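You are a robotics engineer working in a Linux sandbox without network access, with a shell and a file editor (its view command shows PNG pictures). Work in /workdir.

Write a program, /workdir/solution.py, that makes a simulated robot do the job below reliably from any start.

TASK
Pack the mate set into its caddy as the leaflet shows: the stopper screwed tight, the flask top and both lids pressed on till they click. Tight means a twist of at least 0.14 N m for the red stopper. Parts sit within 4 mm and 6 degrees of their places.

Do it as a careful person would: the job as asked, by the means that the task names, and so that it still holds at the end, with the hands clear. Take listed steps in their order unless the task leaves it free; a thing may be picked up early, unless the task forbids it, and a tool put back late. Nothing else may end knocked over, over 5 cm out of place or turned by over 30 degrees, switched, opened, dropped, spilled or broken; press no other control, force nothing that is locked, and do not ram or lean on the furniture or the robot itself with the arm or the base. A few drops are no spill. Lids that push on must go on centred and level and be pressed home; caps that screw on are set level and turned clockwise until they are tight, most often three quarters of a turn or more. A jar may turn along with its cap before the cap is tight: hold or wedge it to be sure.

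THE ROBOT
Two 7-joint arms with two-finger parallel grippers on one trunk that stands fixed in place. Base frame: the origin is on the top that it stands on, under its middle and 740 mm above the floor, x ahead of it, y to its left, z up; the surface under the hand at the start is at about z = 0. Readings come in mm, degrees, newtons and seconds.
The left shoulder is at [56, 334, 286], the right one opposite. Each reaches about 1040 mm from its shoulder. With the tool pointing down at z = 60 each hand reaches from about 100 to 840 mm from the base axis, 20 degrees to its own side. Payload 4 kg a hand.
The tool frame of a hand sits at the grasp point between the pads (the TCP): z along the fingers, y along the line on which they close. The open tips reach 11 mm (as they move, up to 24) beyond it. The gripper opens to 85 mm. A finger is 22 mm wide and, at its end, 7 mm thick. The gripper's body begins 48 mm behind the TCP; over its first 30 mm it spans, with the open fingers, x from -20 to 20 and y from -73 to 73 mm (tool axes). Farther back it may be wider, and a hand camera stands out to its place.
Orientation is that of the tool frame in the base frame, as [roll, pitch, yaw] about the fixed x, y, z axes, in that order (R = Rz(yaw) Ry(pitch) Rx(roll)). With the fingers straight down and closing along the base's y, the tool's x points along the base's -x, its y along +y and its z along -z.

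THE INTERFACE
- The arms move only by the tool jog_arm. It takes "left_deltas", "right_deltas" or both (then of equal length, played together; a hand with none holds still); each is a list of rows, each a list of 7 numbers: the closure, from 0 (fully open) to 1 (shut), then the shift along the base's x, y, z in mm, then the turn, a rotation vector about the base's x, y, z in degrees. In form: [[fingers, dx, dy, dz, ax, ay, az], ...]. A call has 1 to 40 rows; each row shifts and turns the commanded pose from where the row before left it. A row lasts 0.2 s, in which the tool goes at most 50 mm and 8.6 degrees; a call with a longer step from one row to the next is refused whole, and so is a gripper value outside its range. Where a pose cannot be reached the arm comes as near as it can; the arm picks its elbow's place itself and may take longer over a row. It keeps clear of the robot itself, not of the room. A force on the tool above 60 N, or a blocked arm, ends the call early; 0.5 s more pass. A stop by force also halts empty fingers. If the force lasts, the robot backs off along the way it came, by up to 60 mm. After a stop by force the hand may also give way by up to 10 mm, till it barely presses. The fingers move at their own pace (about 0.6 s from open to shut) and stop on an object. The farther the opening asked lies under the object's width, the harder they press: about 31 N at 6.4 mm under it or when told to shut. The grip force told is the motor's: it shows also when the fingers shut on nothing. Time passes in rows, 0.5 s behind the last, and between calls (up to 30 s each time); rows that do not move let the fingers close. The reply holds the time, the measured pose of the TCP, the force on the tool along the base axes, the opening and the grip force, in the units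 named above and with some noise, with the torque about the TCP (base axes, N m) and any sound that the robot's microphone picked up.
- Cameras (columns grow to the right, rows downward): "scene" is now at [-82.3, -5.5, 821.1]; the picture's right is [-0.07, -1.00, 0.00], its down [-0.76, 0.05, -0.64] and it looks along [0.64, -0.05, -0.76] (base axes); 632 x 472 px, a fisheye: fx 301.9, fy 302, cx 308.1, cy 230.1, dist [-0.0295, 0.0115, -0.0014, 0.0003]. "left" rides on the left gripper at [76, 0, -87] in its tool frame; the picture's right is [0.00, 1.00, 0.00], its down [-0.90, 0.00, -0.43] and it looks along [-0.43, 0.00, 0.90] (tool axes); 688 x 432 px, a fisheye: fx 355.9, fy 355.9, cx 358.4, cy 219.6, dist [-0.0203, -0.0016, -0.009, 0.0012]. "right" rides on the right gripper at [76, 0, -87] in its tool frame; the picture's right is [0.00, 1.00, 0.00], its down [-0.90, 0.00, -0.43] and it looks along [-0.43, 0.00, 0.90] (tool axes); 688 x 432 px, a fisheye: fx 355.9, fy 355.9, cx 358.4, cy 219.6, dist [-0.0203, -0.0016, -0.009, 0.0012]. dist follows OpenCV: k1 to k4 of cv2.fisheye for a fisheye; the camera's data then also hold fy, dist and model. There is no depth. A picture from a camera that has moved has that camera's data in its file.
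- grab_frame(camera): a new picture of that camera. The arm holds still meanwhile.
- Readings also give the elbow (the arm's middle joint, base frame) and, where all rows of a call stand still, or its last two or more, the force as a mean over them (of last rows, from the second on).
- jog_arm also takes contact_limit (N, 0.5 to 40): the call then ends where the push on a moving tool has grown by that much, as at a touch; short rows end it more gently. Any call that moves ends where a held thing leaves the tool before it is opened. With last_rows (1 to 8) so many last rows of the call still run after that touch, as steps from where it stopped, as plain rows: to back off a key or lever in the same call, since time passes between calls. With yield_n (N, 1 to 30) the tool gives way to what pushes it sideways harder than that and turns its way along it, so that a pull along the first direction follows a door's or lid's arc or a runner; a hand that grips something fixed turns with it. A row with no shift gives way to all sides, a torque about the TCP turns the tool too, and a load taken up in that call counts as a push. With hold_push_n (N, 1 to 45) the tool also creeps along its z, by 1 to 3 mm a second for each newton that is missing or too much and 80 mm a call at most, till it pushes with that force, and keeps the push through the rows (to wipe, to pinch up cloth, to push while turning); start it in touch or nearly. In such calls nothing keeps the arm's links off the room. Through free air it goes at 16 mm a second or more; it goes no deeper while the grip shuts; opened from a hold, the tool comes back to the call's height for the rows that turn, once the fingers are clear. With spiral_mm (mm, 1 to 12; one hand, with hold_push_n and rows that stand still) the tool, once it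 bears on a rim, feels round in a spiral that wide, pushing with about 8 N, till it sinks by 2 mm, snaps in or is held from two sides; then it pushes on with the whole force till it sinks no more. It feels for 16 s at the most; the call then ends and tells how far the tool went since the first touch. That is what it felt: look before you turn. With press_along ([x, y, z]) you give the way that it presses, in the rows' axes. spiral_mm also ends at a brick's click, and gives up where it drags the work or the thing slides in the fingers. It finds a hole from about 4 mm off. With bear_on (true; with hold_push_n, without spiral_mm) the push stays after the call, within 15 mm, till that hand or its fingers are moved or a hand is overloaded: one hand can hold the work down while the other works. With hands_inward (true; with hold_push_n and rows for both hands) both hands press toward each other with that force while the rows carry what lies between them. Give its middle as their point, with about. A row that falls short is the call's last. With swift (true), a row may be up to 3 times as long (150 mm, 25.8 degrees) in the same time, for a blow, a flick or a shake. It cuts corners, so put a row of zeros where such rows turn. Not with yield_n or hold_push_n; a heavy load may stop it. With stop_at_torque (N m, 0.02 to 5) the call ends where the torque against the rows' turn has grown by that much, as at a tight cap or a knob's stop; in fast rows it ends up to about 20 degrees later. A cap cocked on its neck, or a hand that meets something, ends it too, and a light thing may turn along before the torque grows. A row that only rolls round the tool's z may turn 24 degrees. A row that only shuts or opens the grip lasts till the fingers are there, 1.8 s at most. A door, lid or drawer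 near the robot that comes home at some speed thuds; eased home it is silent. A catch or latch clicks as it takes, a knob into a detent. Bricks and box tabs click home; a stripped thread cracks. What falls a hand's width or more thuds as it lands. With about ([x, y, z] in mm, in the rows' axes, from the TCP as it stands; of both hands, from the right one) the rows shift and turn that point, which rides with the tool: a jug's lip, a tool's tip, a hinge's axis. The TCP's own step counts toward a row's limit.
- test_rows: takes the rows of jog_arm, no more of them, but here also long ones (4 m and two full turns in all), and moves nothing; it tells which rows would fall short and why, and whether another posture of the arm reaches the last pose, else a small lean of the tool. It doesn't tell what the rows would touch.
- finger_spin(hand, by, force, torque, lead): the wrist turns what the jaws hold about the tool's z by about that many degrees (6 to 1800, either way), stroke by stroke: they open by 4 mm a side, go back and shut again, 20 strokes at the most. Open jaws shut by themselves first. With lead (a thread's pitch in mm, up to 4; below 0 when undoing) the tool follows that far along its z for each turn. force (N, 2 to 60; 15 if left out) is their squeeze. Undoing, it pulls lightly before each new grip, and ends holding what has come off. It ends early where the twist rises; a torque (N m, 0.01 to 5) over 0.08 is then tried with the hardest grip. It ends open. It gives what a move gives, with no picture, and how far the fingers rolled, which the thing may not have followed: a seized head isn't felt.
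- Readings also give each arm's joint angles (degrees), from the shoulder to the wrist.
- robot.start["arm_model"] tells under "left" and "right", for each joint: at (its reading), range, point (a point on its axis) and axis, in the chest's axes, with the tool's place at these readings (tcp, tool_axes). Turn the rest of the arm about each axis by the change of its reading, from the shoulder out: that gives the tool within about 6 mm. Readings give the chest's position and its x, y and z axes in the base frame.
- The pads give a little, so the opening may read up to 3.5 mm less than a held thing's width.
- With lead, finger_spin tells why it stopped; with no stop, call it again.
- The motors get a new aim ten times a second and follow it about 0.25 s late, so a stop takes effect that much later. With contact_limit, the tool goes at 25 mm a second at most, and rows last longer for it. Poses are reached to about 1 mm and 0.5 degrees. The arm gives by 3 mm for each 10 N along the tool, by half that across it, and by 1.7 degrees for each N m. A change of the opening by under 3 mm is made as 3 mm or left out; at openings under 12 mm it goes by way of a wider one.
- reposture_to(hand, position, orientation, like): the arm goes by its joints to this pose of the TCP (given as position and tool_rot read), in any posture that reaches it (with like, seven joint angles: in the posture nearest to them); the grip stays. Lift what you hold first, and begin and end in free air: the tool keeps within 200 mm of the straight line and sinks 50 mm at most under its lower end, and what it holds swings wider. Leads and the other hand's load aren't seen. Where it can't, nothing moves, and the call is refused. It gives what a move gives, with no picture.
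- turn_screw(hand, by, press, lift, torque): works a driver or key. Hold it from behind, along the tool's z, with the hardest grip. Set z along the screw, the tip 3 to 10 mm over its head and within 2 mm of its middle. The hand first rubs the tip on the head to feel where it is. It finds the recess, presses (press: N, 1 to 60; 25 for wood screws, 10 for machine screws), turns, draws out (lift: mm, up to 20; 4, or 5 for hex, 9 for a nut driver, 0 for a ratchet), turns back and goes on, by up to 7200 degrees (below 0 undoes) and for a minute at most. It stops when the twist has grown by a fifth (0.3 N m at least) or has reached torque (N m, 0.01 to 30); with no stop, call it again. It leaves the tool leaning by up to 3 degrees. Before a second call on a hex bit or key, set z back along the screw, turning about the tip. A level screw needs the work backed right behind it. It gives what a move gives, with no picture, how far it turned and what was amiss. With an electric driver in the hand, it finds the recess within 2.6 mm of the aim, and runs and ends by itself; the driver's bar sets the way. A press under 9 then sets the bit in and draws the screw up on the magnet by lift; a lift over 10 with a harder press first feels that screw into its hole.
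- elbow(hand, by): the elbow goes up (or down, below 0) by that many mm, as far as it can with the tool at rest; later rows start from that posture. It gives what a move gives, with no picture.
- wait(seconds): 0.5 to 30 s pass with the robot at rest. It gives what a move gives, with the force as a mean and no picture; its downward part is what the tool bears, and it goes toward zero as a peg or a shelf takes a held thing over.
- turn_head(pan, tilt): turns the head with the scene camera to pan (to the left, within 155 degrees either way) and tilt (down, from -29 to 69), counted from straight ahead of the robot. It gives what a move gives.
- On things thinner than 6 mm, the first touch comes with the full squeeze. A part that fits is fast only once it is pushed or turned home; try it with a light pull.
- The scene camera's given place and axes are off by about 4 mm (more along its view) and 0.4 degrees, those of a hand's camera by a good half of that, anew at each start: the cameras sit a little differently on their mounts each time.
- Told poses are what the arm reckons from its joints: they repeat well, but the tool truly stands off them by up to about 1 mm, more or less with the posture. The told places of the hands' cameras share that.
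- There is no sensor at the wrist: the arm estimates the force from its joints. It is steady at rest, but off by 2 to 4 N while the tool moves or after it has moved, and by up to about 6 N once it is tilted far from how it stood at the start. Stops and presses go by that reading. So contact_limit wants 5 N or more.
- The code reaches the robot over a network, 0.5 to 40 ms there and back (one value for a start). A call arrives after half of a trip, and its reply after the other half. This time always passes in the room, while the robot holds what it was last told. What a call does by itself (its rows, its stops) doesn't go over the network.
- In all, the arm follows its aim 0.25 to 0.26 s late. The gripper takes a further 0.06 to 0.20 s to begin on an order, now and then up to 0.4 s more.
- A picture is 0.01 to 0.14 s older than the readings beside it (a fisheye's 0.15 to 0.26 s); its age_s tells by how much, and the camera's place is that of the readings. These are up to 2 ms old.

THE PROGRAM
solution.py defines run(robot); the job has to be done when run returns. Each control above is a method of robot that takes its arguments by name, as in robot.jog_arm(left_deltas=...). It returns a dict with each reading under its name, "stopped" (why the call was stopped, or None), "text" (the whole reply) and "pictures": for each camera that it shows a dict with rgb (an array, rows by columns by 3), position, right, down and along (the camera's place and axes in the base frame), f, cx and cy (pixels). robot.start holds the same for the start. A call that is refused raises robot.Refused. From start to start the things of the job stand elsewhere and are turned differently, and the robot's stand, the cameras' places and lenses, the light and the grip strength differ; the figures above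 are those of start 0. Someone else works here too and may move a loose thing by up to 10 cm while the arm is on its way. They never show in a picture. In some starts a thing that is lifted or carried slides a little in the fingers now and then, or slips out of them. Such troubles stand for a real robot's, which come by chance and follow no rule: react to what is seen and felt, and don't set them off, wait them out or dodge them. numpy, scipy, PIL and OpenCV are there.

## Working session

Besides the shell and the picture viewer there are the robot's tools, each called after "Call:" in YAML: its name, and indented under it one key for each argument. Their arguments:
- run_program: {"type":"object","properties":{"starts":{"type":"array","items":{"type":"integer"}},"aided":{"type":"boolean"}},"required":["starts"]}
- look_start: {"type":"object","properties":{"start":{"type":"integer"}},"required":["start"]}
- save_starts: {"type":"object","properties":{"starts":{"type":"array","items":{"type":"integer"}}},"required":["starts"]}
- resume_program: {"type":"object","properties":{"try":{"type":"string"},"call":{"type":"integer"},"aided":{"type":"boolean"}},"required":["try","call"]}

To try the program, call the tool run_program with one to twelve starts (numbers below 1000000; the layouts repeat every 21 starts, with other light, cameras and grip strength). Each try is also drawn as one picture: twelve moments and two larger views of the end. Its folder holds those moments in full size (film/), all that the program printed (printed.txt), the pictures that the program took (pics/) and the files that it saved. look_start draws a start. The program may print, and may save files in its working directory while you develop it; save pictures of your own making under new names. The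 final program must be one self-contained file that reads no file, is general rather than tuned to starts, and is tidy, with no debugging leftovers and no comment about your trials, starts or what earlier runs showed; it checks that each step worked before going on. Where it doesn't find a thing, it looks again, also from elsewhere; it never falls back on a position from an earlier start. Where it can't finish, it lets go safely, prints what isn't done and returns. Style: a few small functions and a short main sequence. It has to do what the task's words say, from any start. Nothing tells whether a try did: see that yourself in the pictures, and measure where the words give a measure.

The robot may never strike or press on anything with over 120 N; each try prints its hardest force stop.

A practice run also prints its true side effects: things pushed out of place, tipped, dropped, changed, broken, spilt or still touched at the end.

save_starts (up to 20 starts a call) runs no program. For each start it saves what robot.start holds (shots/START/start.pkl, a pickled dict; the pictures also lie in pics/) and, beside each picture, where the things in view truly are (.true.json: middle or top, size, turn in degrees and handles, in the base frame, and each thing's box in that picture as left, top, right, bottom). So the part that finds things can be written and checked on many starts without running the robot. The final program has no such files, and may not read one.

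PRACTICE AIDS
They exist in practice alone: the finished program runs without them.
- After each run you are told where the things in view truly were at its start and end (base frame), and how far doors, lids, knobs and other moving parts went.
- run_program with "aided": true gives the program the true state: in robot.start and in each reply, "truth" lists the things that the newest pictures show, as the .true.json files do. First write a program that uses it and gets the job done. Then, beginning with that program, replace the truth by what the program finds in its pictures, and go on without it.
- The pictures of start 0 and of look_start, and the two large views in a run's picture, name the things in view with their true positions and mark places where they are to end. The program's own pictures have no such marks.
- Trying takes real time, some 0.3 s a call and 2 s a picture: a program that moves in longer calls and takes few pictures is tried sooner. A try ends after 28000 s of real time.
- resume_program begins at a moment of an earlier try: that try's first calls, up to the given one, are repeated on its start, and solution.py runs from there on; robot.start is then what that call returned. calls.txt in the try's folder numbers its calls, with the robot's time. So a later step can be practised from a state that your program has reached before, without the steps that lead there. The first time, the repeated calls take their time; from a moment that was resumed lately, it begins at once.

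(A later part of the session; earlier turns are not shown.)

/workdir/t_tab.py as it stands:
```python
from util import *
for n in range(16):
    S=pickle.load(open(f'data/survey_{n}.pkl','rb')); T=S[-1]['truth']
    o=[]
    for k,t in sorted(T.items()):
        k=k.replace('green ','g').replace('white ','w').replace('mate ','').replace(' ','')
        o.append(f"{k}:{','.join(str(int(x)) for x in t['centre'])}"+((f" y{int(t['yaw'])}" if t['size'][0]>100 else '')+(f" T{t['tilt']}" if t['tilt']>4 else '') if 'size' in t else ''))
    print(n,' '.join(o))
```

```bash
cd /workdir && cat src/g_motion.py src/h_cell.py
```

```text
# ---------------------------------------------------------------- moving an arm

POLE = [rod((0, 0, 0), (0, 0, 130), 50), rod((-15, 0, 100), (-40, 0, 760), 40), rod((-70, 0, 740), (-70, 0, 880), 80)]
REST = np.array([-60.0, -5, 0, 100, 0, 75])
LIMB_MARGIN, TRAVEL_MARGIN = 12.0, 20.0


class Setback(Exception):
    """A step didn't work, and may be tried afresh."""


def approach(heading, lean, roll, back):
    """Tool poses that point at the origin from so far back, leaning from upright towards a heading."""
    return turn(2, heading) @ turn(1, lean + 180) @ turn(2, roll) @ pose(-np.multiply.outer(back, UP))


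class Arm(Linkage):
    def __init__(self, cell, side):
        super().__init__(cell.robot.start, side)
        self.cell, self.side, self.mount = cell, side, CAMERA
        self.closure, self.load, self.grip, self.gripped = 0.0, None, None, 0.0

    def read(self, what):
        return np.array(self.cell.reply[f"{self.side}_{what}"], float)

    @property
    def joints(self):
        return self.read("joint angles")

    @property
    def at(self):
        return pose(self.read("position"), Rotation.from_euler("xyz", self.read("tool_rot"), degrees=True).as_matrix())

    @property
    def other(self):
        return next(arm for arm in self.cell.arms if arm is not self)

    def solids(self, joints=None):
        elbow, wrist, tool = self.frames(self.joints if joints is None else joints)
        return [rod(self.shoulder * (1, 1, 0), self.shoulder, 5, 55), rod(self.shoulder, elbow, 5, 70),
                rod(elbow, wrist, 5, 60), rod(wrist, apply(tool, [(0, 0, -150)])[0], 5, 45),
                Solid(tool @ pose((0, 0, -45)), (18, 68, 58), 5), Solid(tool @ pose((60, 0, -125)), (32, 44, 40), 8)]

    def balls(self):
        centres, radii, _ = self.limb_balls(self.joints)
        hand, column = hand_balls(self.read("width")), np.linspace(self.shoulder * (1, 1, 0), self.shoulder, 6)
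        return np.c_[np.r_[centres, column, apply(self.at, hand[:, :3])], np.r_[radii, [48] * 6, hand[:, 3]]]

    def limb_room(self, joints, solids):
        centres, radii, _ = self.limb_balls(joints)
        room = np.minimum(clearance(centres, radii, solids), clearance(centres[..., 12:, :], radii[12:], self.solids()[:1]))
        return np.minimum(room - LIMB_MARGIN, (centres[..., 0] + 260).min(-1))

    def hand_room(self, tools, balls, solids, table=0.0):
        return clearance(apply(tools, balls[:, :3]), balls[:, 3], solids + self.solids()[:1], table)

    def obstacles(self, *without):
        return self.cell.solids(*without) + POLE + self.other.solids()

    def room(self, joints):
        balls, solids = hand_balls(self.read("width")), self.obstacles()
        if self.load:
            balls = np.r_[balls, self.load.balls(self.grip)]
        hand = self.hand_room(self.frames(joints)[2], balls, solids, BOARD)
        return np.minimum(self.limb_room(joints, solids) + LIMB_MARGIN / 2, hand)

    def postures(self, paths, solids):
        """For each path of tool poses, the handiest posture at each of its poses, and a cost (inf: none)."""
        twists, bends = grid(TWISTS, (1, -1))
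        joints = self.solve(paths[:, None], twists[:, None], bends[:, None])
        slack, bent = self.slack(joints).min(-1), np.abs(joints[..., 5]).min(-1)
        smooth = np.abs(np.diff(joints, axis=-2, prepend=joints[..., :1, :])).max((-1, -2)) < 45
        usable = (slack > 6) & smooth & (bent > 8)
        room = np.full(slack.shape, -1.0)
        room[usable] = self.limb_room(joints[usable], solids).min(-1)
        effort = np.abs(joints[..., 0, :] - self.joints) @ (1, 1, 1, 1, 0.7, 0.7, 0.7)
        cost = (effort / 250 + np.abs(twists) / 100 + shortfall(slack, 25) / 12 + shortfall(room, 35) / 25
                + shortfall(bent, 25) / 12)
        cost = np.where(room > 0, cost, np.inf)
        best = np.arange(len(paths)), cost.argmin(1)
        return joints[best], cost[best]

    def ways(self, goal):
        """Ways from here to a posture, the low and straight ones first."""
        here, dice = self.joints, np.random.default_rng(0)
        count = 3 + int(np.abs((goal - here) * (1, 1, 1, 1, 0.7, 0.7, 0.3)).max() / 45)
        plain = np.linspace(here, goal, count)
        tools = self.frames(plain)[2]
        chord = pose(np.linspace(tools[0, :3, 3], tools[-1, :3, 3], count), tools[:, :3, :3])
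        if count == 3 and norm(chord[1, :3, 3] - tools[1, :3, 3]) < 25:
            yield plain[::2]
        for lift in (0, 25, 50, 80, 120, 170, 230, 300):
            for course in (chord, tools):
                vias = self.solve(shifted(course, UP * lift), plain[:, 2], np.sign(plain[:, 5]))
                vias = np.where(((self.slack(vias) > 3) & (np.abs(vias - plain).max(1) < 70))[:, None], vias, plain)
                yield np.r_[[here], vias[1:-1], [goal]]
                yield np.r_[[here], vias, [goal]]
        for attempt in range(120):
            lift = np.array([0, -1, 0, 0, 0, 0.8 * np.sign(here[5]), 0]) * (10, 20, 32, 45, 60)[attempt % 5]
            vias = plain + lift + np.linspace(*dice.normal(0, 3 * (attempt // 10), (2, 7)), count)
            yield np.r_[[here], np.clip(vias, self.low + 4, self.high - 4), [goal]]

    def route(self, goal):
        """The first way that runs through free air and, if it can be, keeps a load as upright as at its ends."""
        ends, tipping = np.array([self.joints, goal]), None
        tight, places = self.room(ends) - 1.5, self.frames(ends)[2][:, :3, 3]
        for way in self.ways(goal):
            joints = np.vstack([np.linspace(a, b, 3 + int(np.abs(b - a).sum() / 3)) for a, b in zip(way, way[1:])])
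            tools = self.frames(joints)[2]
            wanted = np.minimum(TRAVEL_MARGIN, (tight + 0.15 * norm(tools[:, None, :3, 3] - places)).min(1))
            if (self.room(joints) >= wanted).all():
                tilts = angle((tools @ self.grip)[:, :3, 2], UP) if self.load else np.zeros(1)
                if tilts.max() < max(tilts[0], tilts[-1]) + 30:
                    return way
                tipping = way if tipping is None else tipping
        return tipping

    def travel(self, goal, tool=None):
        """Goes to a posture by the joints; False if there is no way."""
        way = self.route(goal)
        if way is None:
            return False
        for number, stop in enumerate(way[1:], 2):
            target = tool if number == len(way) and tool is not None else self.frames(stop)[2]
            try:
                self.do("reposture_to", hand=self.side, position=target[:3, 3].tolist(), like=stop.tolist(),
                        orientation=Rotation.from_matrix(target[:3, :3]).as_euler("xyz", degrees=True).tolist())
            except self.cell.robot.Refused:
                return False
            if self.cell.reply["stopped"]:
                raise Setback(f"the {self.side} arm was stopped on its way")
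        return True

    def go(self, paths, costs):
        """Goes to the start of the best of these paths, and tells which it is."""
        usable = np.flatnonzero(np.isfinite(costs))
        joints, effort = self.postures(paths[usable], self.obstacles())
        total = costs[usable] + effort
        total[np.isfinite(total)] += np.where(self.room(joints[np.isfinite(total), 0]) < 3, np.inf, 0)
        for best in np.argsort(total)[:6]:
            if np.isfinite(total[best]) and self.travel(joints[best, 0], paths[usable[best], 0]):
                return usable[best]
        raise Setback(f"the {self.side} arm finds no way")

    def park(self):
        if np.abs(self.joints[:6] - REST).max() > 12:
            self.travel(np.r_[REST, np.clip(self.joints[6], -150, 150)])

    def do(self, control, **arguments):
        reply = self.cell.reply = getattr(self.cell.robot, control)(**arguments)
        self.cell.snapped |= "snap" in str(reply.get("heard"))
        if self.load and self.read("width") < self.gripped - min(6, self.gripped / 2):
            part, self.load = self.load, None
            part.place, part.lost = self.at @ self.grip, True
            raise Setback(f"the {part.name} slipped out of the fingers")
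        return reply

    def jog(self, rows, **options):
        rows = [[self.closure, *map(float, row)] for row in rows]
        return self.do("jog_arm", **{f"{self.side}_deltas": rows}, **options)

    def slide(self, goal, step=20.0, **options):
        """Moves the tool straight to a pose."""
        here = self.at
        shift = goal[:3, 3] - here[:3, 3]
        spin = Rotation.from_matrix(goal[:3, :3] @ here[:3, :3].T).as_rotvec(degrees=True)
        count = int(min(38, 1 + max(norm(shift) / step, norm(spin) / 5)))
        return self.jog([np.r_[shift, spin] / count] * count + [np.zeros(6)], **options)

    def feel(self, shift, force=8):
        """Moves the tool slowly until it touches; True if it did."""
        count = 1 + int(norm(shift) / 4)
        return bool(self.jog([np.r_[shift / count, 0, 0, 0]] * count, contact_limit=force)["stopped"])

    def fingers(self, width):
        self.closure = float(np.clip(1 - width / OPEN, 0, 1))
        return self.jog([np.zeros(6)] * 3)

    def look(self):
        self.do("wait", seconds=0.5)
        picture = self.cell.robot.grab_frame(camera=self.side)["pictures"][self.side]
        axes = Rotation.from_matrix(np.c_[picture["right"], picture["down"], picture["along"]]).as_matrix()
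        tool = pose(self.read("position"), axes @ CAMERA[:3, :3].T)
        view = View(picture, tool @ self.mount, self.cell.robot_balls())
        view.tool = tool
        return view

    def look_at(self, target, distance, prefer, *without):
        """Looks at a point from a free spot about so far off; prefer gives a cost for camera poses."""
        heading, lean, roll, extra = grid(range(0, 360, 45), (3, 20, 35, 50), range(0, 360, 60), (0, 50, 120))
        tools = pose(target) @ approach(heading, lean, roll, distance + extra)
        cameras = tools @ self.mount
        sights = target + unit(cameras[:, None, :3, 3] - target) * np.arange(25, distance + 80, 12)[:, None]
        room = self.hand_room(tools, hand_balls(self.read("width")), self.obstacles(), BOARD)
        costs = extra / 70 + lean / 60 + shortfall(clearance(sights, 0, self.obstacles(*without)), 15) / 5 + prefer(cameras)
        self.go(tools[:, None], np.where(room > TRAVEL_MARGIN, costs, np.inf))
        return self.look()


# ---------------------------------------------------------------- knowing where things are

PRESENT, LIKELY = 0.45, 0.42
SEARCH_ORDER = ("stopper", "green lid", "flask", "green tin", "gourd", "white lid", "white tin", "flask top", "brush", "straw")


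class Cell:
    """The robot, and all that it knows about its table."""

    def __init__(self, robot):
        self.robot, self.reply, self.snapped = robot, robot.start, False
        self.arms = [Arm(self, "left"), Arm(self, "right")]
        self.caddy, self.leaflet, self.parts = Caddy(), Leaflet(), {part.name: part for part in make_parts()}
        self.clutter, self.table, self.bare, self.tried = [Solid(pose(), (2000, 2000, 270))], None, None, Counter()

    def things(self, *without):
        without += tuple(arm.load for arm in self.arms)
        return [thing for thing in (self.leaflet, self.caddy, *self.parts.values())
                if thing.place is not None and not thing.lost and thing not in without]

    def solids(self, *without):
        return self.clutter + [solid for thing in self.things(*without) for solid in thing.solids()]

    def robot_balls(self):
        return np.vstack([np.linspace((0, 0, 40, 52), (-35, 0, 640, 40), 14)] + [arm.balls() for arm in self.arms])

    def region(self, around=None, reach=0.0):
        """The cells of the floor plan that lie on the table, within the arms' reach or near a thing."""
        reached = np.min([norm(FLOOR_PLAN - arm.shoulder) for arm in self.arms], 0) < 1100
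        near = True if around is None else norm((FLOOR_PLAN - around.middle)[..., :2]) < reach
        return (self.table.distance(FLOOR_PLAN) < 0) & reached & near

    def settle(self, thing, place):
        """Takes a new place for a thing; what is packed goes along with the caddy."""
        for part in self.parts.values():
            if thing is self.caddy and part.packed:
                part.place = place @ np.linalg.inv(thing.place) @ part.place
        thing.place, thing.lost = place, False


def sweep(cell, region, depth, views):
    """Adds views from above till each cell of a region has been in sight about so many times."""
    spots = FLOOR_PLAN[::6, ::6][region[::6, ::6]] + UP * 30
    kernel = np.exp(-(norm(spots[:, None] - spots) / 220) ** 2)
    kernel /= kernel.sum(1).max()
    hope = np.ones(len(spots))

    def need():
        sights = np.zeros(len(spots))
        for view in views:
            view.mask([thing for thing in [cell.leaflet] if thing.place is not None])
            sights += view.look_up(0, view.project(spots))[1] * np.minimum(1, 500 / norm(view.local(spots))) ** 2
        return np.minimum(shortfall(sights, depth), 1) * hope

    def gain(cameras):
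        x, y, z = np.moveaxis(apply(np.linalg.inv(cameras), spots), -1, 0)
        covered = ((np.abs(x) < 1.1 * z) & (np.abs(y + 0.22 * z) < 0.38 * z) & (z < 600)) @ wanted
        return -3 * covered / (covered.max() + 1e-6)

    for arm in sorted(cell.arms, key=lambda arm: norm(spots.mean(0) - arm.at[:3, 3])):
        own = norm(spots - arm.shoulder) < norm(spots - arm.other.shoulder) + 60
        while own.any() and (kernel @ (wanted := need()))[own].max() > 0.22:
            best = np.argmax(np.where(own, kernel @ wanted - norm(spots - arm.at[:3, 3]) / 1200, -9))
            hope *= 1 - 0.5 * kernel[best] / kernel[best].max()
            arm.other.park()
            with suppress(Setback):
                views.append(arm.look_at(spots[best], 310, gain))
    return views


def find_clutter(cell, views):
    """Boxes round the heap of cloth and round the block in which the straw and the brush stand."""
    boxes = []
    for view in views:
        view.mask(cell.things())
    for height, top, fringe in ((10, 45, 8), (65, 115, 28)):
        count, labels = cv2.connectedComponents(np.uint8(paint_plan("blue", cell.region(), height, views) > 0.45))
        for blob in (FLOOR_PLAN[labels == label] for label in range(1, count)):
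            if len(blob) > 150:
                middle, size, heading = cv2.minAreaRect(np.float32(blob[:, :2]))
                boxes.append(Solid(pose((*middle, 0)) @ turn(2, heading), (*(np.array(size) / 2 - fringe), top)))
    straw, brush = (cell.parts[name].place[:3, 3] * (1, 1, 0) for name in ("straw", "brush"))
    if norm(straw - brush) < 80:
        boxes.append(Solid(pose((straw + brush) / 2) @ turn(2, np.degrees(np.arctan2(*(straw - brush)[1::-1]))), (52, 14, 38)))
    return boxes


def survey(cell):
    """Finds the table, and on it the leaflet, the caddy and every part."""
    for arm in cell.arms:
        arm.slide(shifted(arm.at, UP * shortfall(arm.at[2, 3], 325)), 30)
    for arm in cell.arms:
        arm.park()
    cell.robot.turn_head(pan=0, tilt=58)
    cell.robot.wait(seconds=0.5)
    picture = cell.robot.grab_frame(camera="scene")["pictures"]["scene"]
    place = pose(picture["position"], np.c_[picture["right"], picture["down"], picture["along"]])
    views = [View(picture, place, cell.robot_balls())]
    cell.table = find_table(views[0])
    sweep(cell, cell.region(), 1.3, views)
    cell.leaflet.place = search(cell.leaflet, views, cell.region(), [])[0][0]
    sweep(cell, cell.region() & (cell.leaflet.solids()[1].distance(FLOOR_PLAN) > 0), 2.0, views)
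    for thing in (cell.leaflet, cell.caddy, *(cell.parts[name] for name in SEARCH_ORDER)):
        thing.place = search(thing, views, cell.region(), cell.things(thing))[0][0]
    cell.clutter = find_clutter(cell, views)
    cell.bare = cv2.distanceTransform(np.uint8(paint_plan("table", cell.region(), 0, views) > 0.4), cv2.DIST_L2, 3) * PITCH


def identify(cell, thing, views):
    """Measures a thing in close views, at its last place or near it; False if it isn't there."""
    guesses = [*search(thing, views, cell.region(thing, 140), cell.things(thing))[0][:3], thing.place]
    give = (5, 5, 0.7, 0.1, 0.1, 3)
    if isinstance(thing, Part):
        flip = pose(UP * thing.height) @ turn(1, 180)
        guesses += [guess @ flip for guess in guesses[::len(guesses) - 1] if 60 < angle(guess[:3, 2], UP) < 120]
        give = (5, 5, 5, 10, 10, 10)
    places, shares, _ = map(np.array, zip(*(fit(thing, guess, views, give, cell.solids(thing)) for guess in guesses)))
    likeness = evidence(thing, places, views)
    best = np.argmax(shares * likeness)
    if shares[best] < PRESENT or likeness[best] < LIKELY:
        return False
    cell.settle(thing, places[best])
    return True


def find_again(cell, thing, reach):
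    """Looks for a thing that isn't where it was thought to be."""
    thing.lost, region = True, cell.region(thing, reach)
    for arm in cell.arms:
        arm.fingers(OPEN)
    places, scores = search(thing, sweep(cell, region, 2.0, []), region, cell.things(thing))
    cell.settle(thing, places[0])


def inspect(arm, thing):
    """Measures a thing from two sides, and gives the views."""
    cell, target, views = arm.cell, thing.middle, []

    def from_elsewhere(cameras):
        apart = [angle(cameras[:, :3, 3] - target, view.place[:3, 3] - target) for view in views]
        return shortfall(np.min(apart, 0), 40) / 6 if views else 0

    arm.other.park()
    arm.fingers(OPEN)
    for _ in range(2):
        views.append(arm.look_at(target, 150 if thing is cell.caddy else 70 + thing.height / 2, from_elsewhere, thing))
    if not identify(cell, thing, views):
        thing.lost = True
        raise Setback(f"the {thing.name} isn't where it was")
    return views if norm(thing.middle - target) < 45 else inspect(arm, thing)


def calibrate(arm):
    """Learns how the hand's camera truly sits, from views of the caddy with the hand turned different ways."""
    cell = arm.cell
    views = inspect(arm, cell.caddy)
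    facing = unit(sum(view.place[:3, 0] for view in views))
    views.append(arm.look_at(cell.caddy.middle, 150, lambda cameras: angle(cameras[:, :3, 0], -facing) / 25, cell.caddy))
    place, share, correction = fit(cell.caddy, cell.caddy.place, views, (5, 5, 0.7, 0.1, 0.1, 3), cell.solids(cell.caddy),
                                   mount_give=(2, 2, 2, 0.3, 0.3, 0.3))
    if share < PRESENT:
        raise Setback("the caddy was moved meanwhile")
    cell.settle(cell.caddy, place)
    arm.mount = arm.mount @ correction
```

```bash
cd /workdir && cat src/i_plan.py src/j_steps.py
```

```text
# ---------------------------------------------------------------- choosing grasps

SPINS = turn(2, np.arange(0, 360, 15))
Grasp = namedtuple("Grasp", "cost tool width kind")
Seat = namedtuple("Seat", "host place entry")
FIT_INTO = {"stopper": ("flask", 162, 3), "flask top": ("flask", 141, 42),
            "green lid": ("green tin", 91, 9), "white lid": ("white tin", 76, 9)}


def seat_of(cell, part):
    """What takes a part, the pose in which it comes to rest there, and how far above that it goes in."""
    if part.name in Caddy.POCKETS:
        return Seat(cell.caddy, cell.caddy.place @ pose((*Caddy.POCKETS[part.name][:2], 12)), 34)
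    host, height, entry = FIT_INTO[part.name]
    return Seat(cell.parts[host], cell.parts[host].place @ pose(UP * height), entry)


def spare_seats(cell, part):
    """Places on the bare table, near the caddy, in which a part may be set down: standing, or else lying."""
    spots = FLOOR_PLAN[cell.bare > 25 + part.height / 3]
    spots = spots[clearance(spots[:, None] + UP * 30, 0, cell.solids(part) + POLE, -100) > 55]
    ease = np.minimum(*(np.abs(norm(spots - arm.shoulder) - 580) for arm in cell.arms)) + norm(spots - cell.caddy.middle) / 2
    standing, lying = [], []
    while len(standing) < 4 and np.isfinite(ease).any():
        spot = spots[ease.argmin()]
        ease[norm(spots - spot) < 130] = np.inf
        standing.append(pose(spot))
        for arm in cell.arms:
            place = upright(spot + UP * part.radius, (arm.shoulder - spot) * (1, 1, 0))
            lying.append(place @ pose(-UP * part.height / 2))
    return [Seat(None, place, 0) for place in standing[:4 * (not part.thin)]], [Seat(None, place, 0) for place in lying]


def foot_in_sight(part, tool, width):
    """The share of a held part's foot ring that the hand's camera sees."""
    camera, hand, ring = tool @ CAMERA, hand_balls(width), circle(part.profile[0, 0], 5)[0]
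    local = apply(np.linalg.inv(camera), ring)
    seen = part.shows(ring, camera[:3, 3]) & (np.abs(local[:, 1]) < 0.62 * local[:, 2])
    return np.mean(seen & unblocked(local, np.c_[apply(np.linalg.inv(CAMERA), hand[:, :3]), hand[:, 3]]))


def grasps(part, leans=(0, 12, 25, 37, 50, 62, 75, 90)):
    """Ways to hold a part, in its own frame, the best first."""
    found = []
    for low, high in part.bands:
        width = 2 * part.radius_at((low + high) / 2 + 1)
        tip, hand = tip_reach(width), hand_balls(width + 2)
        heights = np.linspace(low + 5, high - 3, 3 + int((high - low) / 18))
        height, depth, lean, roll = grid(heights, (4, 10, 17), leans, (0, 180))
        tools = pose(np.outer(height, UP)) @ approach(0, lean, roll, tip - depth)
        line = apply(np.linalg.inv(tools), np.outer(np.linspace(low, high, 90), UP))
        on_pads = (np.abs(line[..., 0]) < 10.5) & (np.abs(line[..., 2] - tip + 19) < 18.5)
        contact = on_pads.mean(1) * (high - low)
        deepest = np.where(on_pads, tip - line[..., 2], 0).max(1)
        gaps = part.gap(apply(tools, hand[:, :3])) - hand[:, 3]
        lever = np.abs(height - part.height / 2) * np.sin(np.radians(max(angle(part.place[:3, 2], UP), 10)))
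        cost = (lean / 35 + 14 / (contact + 1) + shortfall(deepest, 12) / 5 + shortfall(gaps[:, hand[:, 2] < -45].min(1), 8) / 4
                + lever * part.radius / 500)
        usable = (contact > 6) & (gaps.min(1) > 0.4) & ((lean > 0) | (roll == 0))
        found += [Grasp(cost[k] + 4 * shortfall(foot_in_sight(part, tools[k], width), 0.3), tools[k], width,
                        (part.name, lean[k], roll[k])) for k in np.flatnonzero(usable)]
    return sorted(found, key=lambda grasp: grasp.cost)


def room_cost(room):
    return np.where(room > 1, shortfall(room, 12) / 3, np.inf)


def backed(tools, distance):
    return tools @ pose(-UP * distance)


def pick_paths(arm, part, grasp, solids):
    """Paths (before, at and over the part) for each way round it, and their costs."""
    tools = part.place @ SPINS @ grasp.tool
    table = np.clip(part.lowest(part.place), 0, BOARD) - 2 * part.thin
    opened = arm.hand_room(backed(tools[:, None], np.array([[0], [25], [50], [75]])), hand_balls(grasp.width + 18), solids, table)
    shut = arm.hand_room(shifted(tools[:, None], UP * [[0], [25], [50]]), hand_balls(grasp.width), solids, table)
    paths = np.stack([backed(tools, 75), tools, shifted(tools, UP * 50)], 1)
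    return paths, room_cost(np.minimum(opened.min(1), shut.min(1)))


def put_paths(arm, part, grip, width, seat, solids):
    """Paths (over the seat, at it and away from it) for each way round it, and their costs."""
    tools = seat.place @ SPINS @ np.linalg.inv(grip)
    heights = seat.entry + np.arange(40, 220, 20)
    load = part.balls(np.eye(4))
    clear = clearance(apply(shifted(seat.place, np.outer(heights, UP)), load[:, :3]), load[:, 3], solids) > TRAVEL_MARGIN
    over = heights[clear.argmax()]
    shut = arm.hand_room(shifted(tools[:, None], np.outer(np.linspace(0, over, 6), UP)), hand_balls(width), solids)
    opened = arm.hand_room(backed(tools[:, None], np.array([[0], [25], [50], [75]])), hand_balls(width + 12), solids)
    paths = np.stack([shifted(tools, UP * over), tools, backed(tools, 75)], 1)
    return paths, room_cost(np.minimum(opened.min(1), shut.min(1)))


def least_cost(arm, paths, costs, solids):
    usable = np.isfinite(costs)
    return (costs[usable] + arm.postures(paths[usable], solids)[1]).min() if usable.any() else np.inf


def best_move(cell, part, seats, arms, least):
    """The arm, grasp and seat by which a part is moved most easily, and the cost; None unless it is under least."""
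    best, solids = None, cell.solids(part) + POLE
    for grasp, arm in product(grasps(part), arms):
        around = solids + arm.other.solids(np.r_[REST, 0])
        cost = grasp.cost + 1.5 * cell.tried[arm, grasp.kind]
        cost += least_cost(arm, *pick_paths(arm, part, grasp, around), around) if cost + 1.2 < least else np.inf
        for seat in seats if cost + 0.6 < least else ():
            paths, costs = put_paths(arm, part, np.linalg.inv(grasp.tool), grasp.width, seat, around)
            total = cost + least_cost(arm, paths, costs, around)
            best, least = ((arm, grasp, seat), total) if total < least else (best, least)
    return best, least


def plan_move(cell, part, arms):
    """The best move to a part's seat or, where that is awkward, to a spare place from which it will be easier."""
    best, least = best_move(cell, part, [seat_of(cell, part)], arms, 20)
    for seats, detour in zip(spare_seats(cell, part), (3.5, 5)) if least > 7.5 else ():
        other, cost = best_move(cell, part, seats, arms, least - detour)
        best, least = (other, cost + detour) if other else (best, least)
    return best


# ---------------------------------------------------------------- the steps

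TRIES = 6


def measure_grip(arm, view, grasped):
    """Finds the load between the fingers, as it was grasped unless it has clearly slid; gives the share met."""
    part = arm.load
    starts = [grasped, arm.grip] + [pose(slid * view.tool[2, :3]) @ arm.grip for slid in (-7, -15)]
    starts += [turn(1, tilt) @ arm.grip for tilt in (-8, 8)]
    gives = [(1.5, 0.4, 1, 0.4, 2, 0)] + [(3, 0.5, 5, 0.5, 6, 0)] * (len(starts) - 1)
    fits = [fit(part, view.tool @ start, [view], give, arm.cell.solids(), view.tool) for start, give in zip(starts, gives)]
    best = np.argmax([share + 0.05 * (number == 0) for number, (_, share, _) in enumerate(fits)])
    arm.grip = np.linalg.inv(view.tool) @ fits[best][0]
    return fits[best][1]


def reach_for(arm, part, grasp, views):
    """Brings the open fingers round a part, after a last look at it."""
    cell = arm.cell
    arm.fingers(min(OPEN, grasp.width + 18))
    paths, costs = pick_paths(arm, part, grasp, arm.obstacles(part))
    tool = np.linalg.inv(part.place) @ paths[arm.go(paths, costs), 1]
    place, share, _ = fit(part, part.place, views + [arm.look()], (3, 3, 3, 5, 5, 5), cell.solids(part))
    if share < PRESENT:
        raise Setback(f"the {part.name} was moved")
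    cell.settle(part, place)
    arm.slide(backed(place @ tool, 50))
    arm.slide(place @ tool, 8, contact_limit=12)
    if norm((arm.at - place @ tool)[:3, 3]) > 5:
        raise Setback(f"the hand met something on its way to the {part.name}")
    arm.fingers(0)
    if abs(arm.read("width") - grasp.width) > 4:
        raise Setback(f"the fingers didn't close on the {part.name}")


def pick(arm, part, grasp, views):
    reach_for(arm, part, grasp, views)
    grip = np.linalg.inv(arm.at) @ part.place
    touch = np.linalg.inv(grasp.tool)[:3, 3] @ grip[:3, 2]
    squared = upright(grip[:3, 3] - touch * grip[:3, 2], grip[:3, 2] * (1, 0, 1)) @ pose(UP * touch)
    squared[1, 3] = 0
    arm.load, arm.grip, arm.gripped, part.packed = part, squared, arm.read("width"), False
    arm.slide(shifted(arm.at, UP * 50), 12)
    measure_grip(arm, arm.look(), arm.grip)


def line_up(arm, spin):
    """Brings the load just over its seat, looking at both on the way down."""
    cell, part, views, grasped = arm.cell, arm.load, [], arm.grip
    for gap in (35, 8, 3):
        seat = seat_of(cell, part)
        tools = shifted(seat.place, UP * (seat.entry + gap)) @ turn(2, np.arange(0, 360, 0.5)) @ np.linalg.inv(arm.grip)
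        arm.slide(tools[np.argmax((tools[:, :3, :3] * spin[:3, :3]).sum((1, 2)))], 15)
        if gap > 3:
            views.append(arm.look())
            held = measure_grip(arm, views[-1], grasped)
            give = (3, 3, 1.5, 0.1, 0.1, 1.5) if seat.host is cell.caddy else (1.5, 1.5, 0.7, 0.7, 0.7, 0)
            hiding = cell.solids(seat.host) + part.solids(views[-1].tool @ arm.grip)
            place, share, _ = fit(seat.host, seat.host.place, views, give, hiding)
            if min(held, share) < PRESENT:
                raise Setback(f"the {part.name} or the {seat.host.name} isn't as expected")
            cell.settle(seat.host, place)


def lower(arm, seat):
    """Lets the load down into its seat, feeling round for the way in if it lands on the rim; True if it is in."""
    def short():
        return (arm.at @ arm.grip)[2, 3] - seat.place[2, 3]

    allowed = min(seat.entry - 1, 5 + 5 * (seat.host is arm.cell.caddy))
    arm.feel(-UP * (short() + 8))
    if short() > allowed:
        arm.jog([np.zeros(6)] * 3, hold_push_n=10, spiral_mm=5, press_along=[0, 0, -1])
        arm.feel(-UP * (short() + 4))
    return short() <= allowed


def let_go(arm):
    part, arm.load = arm.load, None
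    if part:
        part.place = arm.at @ arm.grip
    arm.fingers(min(OPEN, arm.read("width") + 12))
    arm.slide(backed(arm.at, 75), 15)


def put(arm, grasp):
    cell, part = arm.cell, arm.load
    seat = seat_of(cell, part)
    paths, costs = put_paths(arm, part, arm.grip, grasp.width, seat, arm.obstacles())
    spin = paths[arm.go(paths, costs), 1]
    for _ in range(3):
        line_up(arm, spin)
        if lower(arm, seat_of(cell, part)):
            let_go(arm)
            return
    raise Setback(f"the {part.name} doesn't go in")


def is_seated(cell, part):
    offset = np.linalg.inv(seat_of(cell, part).place) @ part.place
    sunk = 12 if part.name == "stopper" else 4
    return norm(offset[:2, 3]) < 5 and -sunk < offset[2, 3] < 4 and angle(offset[:3, 2], UP) < 6


def move(cell, part):
    """Brings a part to its seat, and sees that it sits there."""
    choice = plan_move(cell, part, seat_of(cell, part), cell.arms)
    arm = choice[0] if choice else min(cell.arms, key=lambda arm: norm(arm.shoulder - part.middle))
    views = inspect(arm, part)
    if not is_seated(cell, part):
        choice = plan_move(cell, part, seat_of(cell, part), [arm])
        if not choice:
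            raise Setback(f"no grasp brings the {part.name} to its place")
        pick(arm, part, choice[1], views)
        put(arm, choice[1])
        part.place, share, _ = fit(part, seat_of(cell, part).place, [arm.look()], (1.5, 1.5, 2, 3, 3, 0), cell.solids(part))
        if share < PRESENT or not is_seated(cell, part):
            raise Setback(f"the {part.name} doesn't seem to sit right")
    part.packed = True
    return arm


def top_paths(arm, part, width, depth, leans, solids):
    """Paths down on to a part's top, for finger tips that go so deep, and their costs."""
    heading, lean, roll = grid(range(0, 360, 30), leans, range(0, 360, 30))
    wanted = (lean > 0) | (heading == 0)
    tools = pose(apply(part.place, [UP * part.height])[0]) @ approach(heading, lean, roll, tip_reach(width) - depth)[wanted]
    paths = np.stack([shifted(tools, UP * 75), tools], 1)
    return paths, room_cost(arm.hand_room(paths, hand_balls(width), solids).min(1)) + lean[wanted] / 10


def press(arm, part):
    """Presses a cap home with the shut fingers, till it clicks."""
    cell = arm.cell
    paths, costs = top_paths(arm, part, 0, 0, (0, 10, 20), arm.obstacles(part, seat_of(cell, part).host))
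    arm.fingers(0)
    arm.slide(shifted(paths[arm.go(paths, costs), 1], UP * 8))
    free = arm.read("wrist_force")[2]
    arm.feel(-UP * 16)
    for _ in range(9):
        push = arm.read("wrist_force")[2] - free
        if cell.snapped or push > 48:
            break
        arm.jog([(0, 0, -min(4, (53 - push) * 0.3), 0, 0, 0)] + [np.zeros(6)] * 3)
    arm.slide(shifted(arm.at, UP * 75))
    if not cell.snapped:
        raise Setback(f"the {part.name} didn't click")


def plan_screwing(cell):
    """Which arm turns the stopper and by which path, and the grasp by which the other holds the flask."""
    flask, stopper = cell.parts["flask"], cell.parts["stopper"]
    best, least = None, np.inf
    for turner in cell.arms:
        solids = cell.solids(flask, stopper) + POLE
        paths, costs = top_paths(turner, stopper, 44, 13, (0,), solids)
        joints, effort = turner.postures(paths, solids)
        pose_ = np.argmin(costs + effort + np.abs(joints[:, 1, 6]) / 200)
        if not np.isfinite(effort[pose_]):
            continue
        busy = turner.solids(joints[pose_, 1]) + [rod(*apply(paths[pose_, 1], [(0, 0, -45), (0, 0, -180)]), 100)]
        for grasp in grasps(flask, (55, 65, 75, 90)):
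            cost = effort[pose_] + least_cost(turner.other, *pick_paths(turner.other, flask, grasp, solids + busy), solids + busy)
            best, least = ((turner, grasp, busy), cost) if cost < least else (best, least)
    return best


def screw(cell):
    """Holds the flask with one hand and screws the stopper tight with the other."""
    flask, stopper = cell.parts["flask"], cell.parts["stopper"]
    choice = plan_screwing(cell)
    if not choice:
        raise Setback("the flask can't be held while the stopper is turned")
    turner, grasp, busy = choice
    views = inspect(turner.other, flask)
    kept, cell.clutter = cell.clutter, cell.clutter + busy
    try:
        reach_for(turner.other, flask, grasp, views)
    finally:
        cell.clutter = kept
    turner.fingers(60)
    paths, costs = top_paths(turner, stopper, 35, 13, (0,), turner.obstacles(stopper))
    tool = paths[turner.go(paths, costs), 1]
    before = stopper.middle
    stopper.place, share, _ = fit(stopper, stopper.place, [turner.look()], (3, 3, 0.7, 1, 1, 0), cell.solids(stopper))
    if share < PRESENT:
        raise Setback("the stopper isn't on the flask")
    turner.slide(shifted(tool, stopper.middle - before), 10, contact_limit=12)
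    turner.fingers(0)
    tight = False
    for _ in range(4):
        reply = turner.do("finger_spin", hand=turner.side, by=1300, force=25, torque=0.3, lead=4)
        if tight := "torque asked" in str(reply["stopped"]):
            break
    turner.closure = 1 - float(turner.read("width")) / OPEN
    let_go(turner)
    turner.park()
    let_go(turner.other)
    stopper.place = flask.place @ pose(UP * 152)
    if not tight:
        raise Setback("the stopper didn't get tight")


def recover(cell):
    """Frees the hands after a setback, and looks for what is lost."""
    for arm in cell.arms:
        if arm.load:
            arm.feel(-UP * 150)
        if arm.load or arm.closure > 0:
            let_go(arm)
    for thing in (cell.caddy, *cell.parts.values()):
        if thing.lost:
            find_again(cell, thing, 300)


def pack(cell, part):
    cell.snapped = False
    arm = move(cell, part)
    if part.name == "stopper":
        screw(cell)
    elif part.name in FIT_INTO:
        press(arm, part)


def persist(cell, step, *arguments):
    """Does a step, afresh after each setback; False if it never works."""
    for _ in range(TRIES):
        try:
            step(*arguments)
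            return True
        except (Setback, cell.robot.Refused) as setback:
            print("Setback:", setback)
            with suppress(Setback, cell.robot.Refused):
                recover(cell)
    return False


def run(robot):
    cell = Cell(robot)
    order = ["flask", "stopper", "flask top", "white tin", "green tin", "green lid", "white lid", "gourd", "straw", "brush"]
    ready = persist(cell, survey, cell) and all(persist(cell, calibrate, arm) for arm in cell.arms)
    while ready and order and persist(cell, pack, cell, cell.parts[order[0]]):
        order.pop(0)
    for arm in cell.arms:
        with suppress(Setback):
            arm.park()
    print("Not done: " + ", ".join(order) if order else "The mate set is packed.")
```

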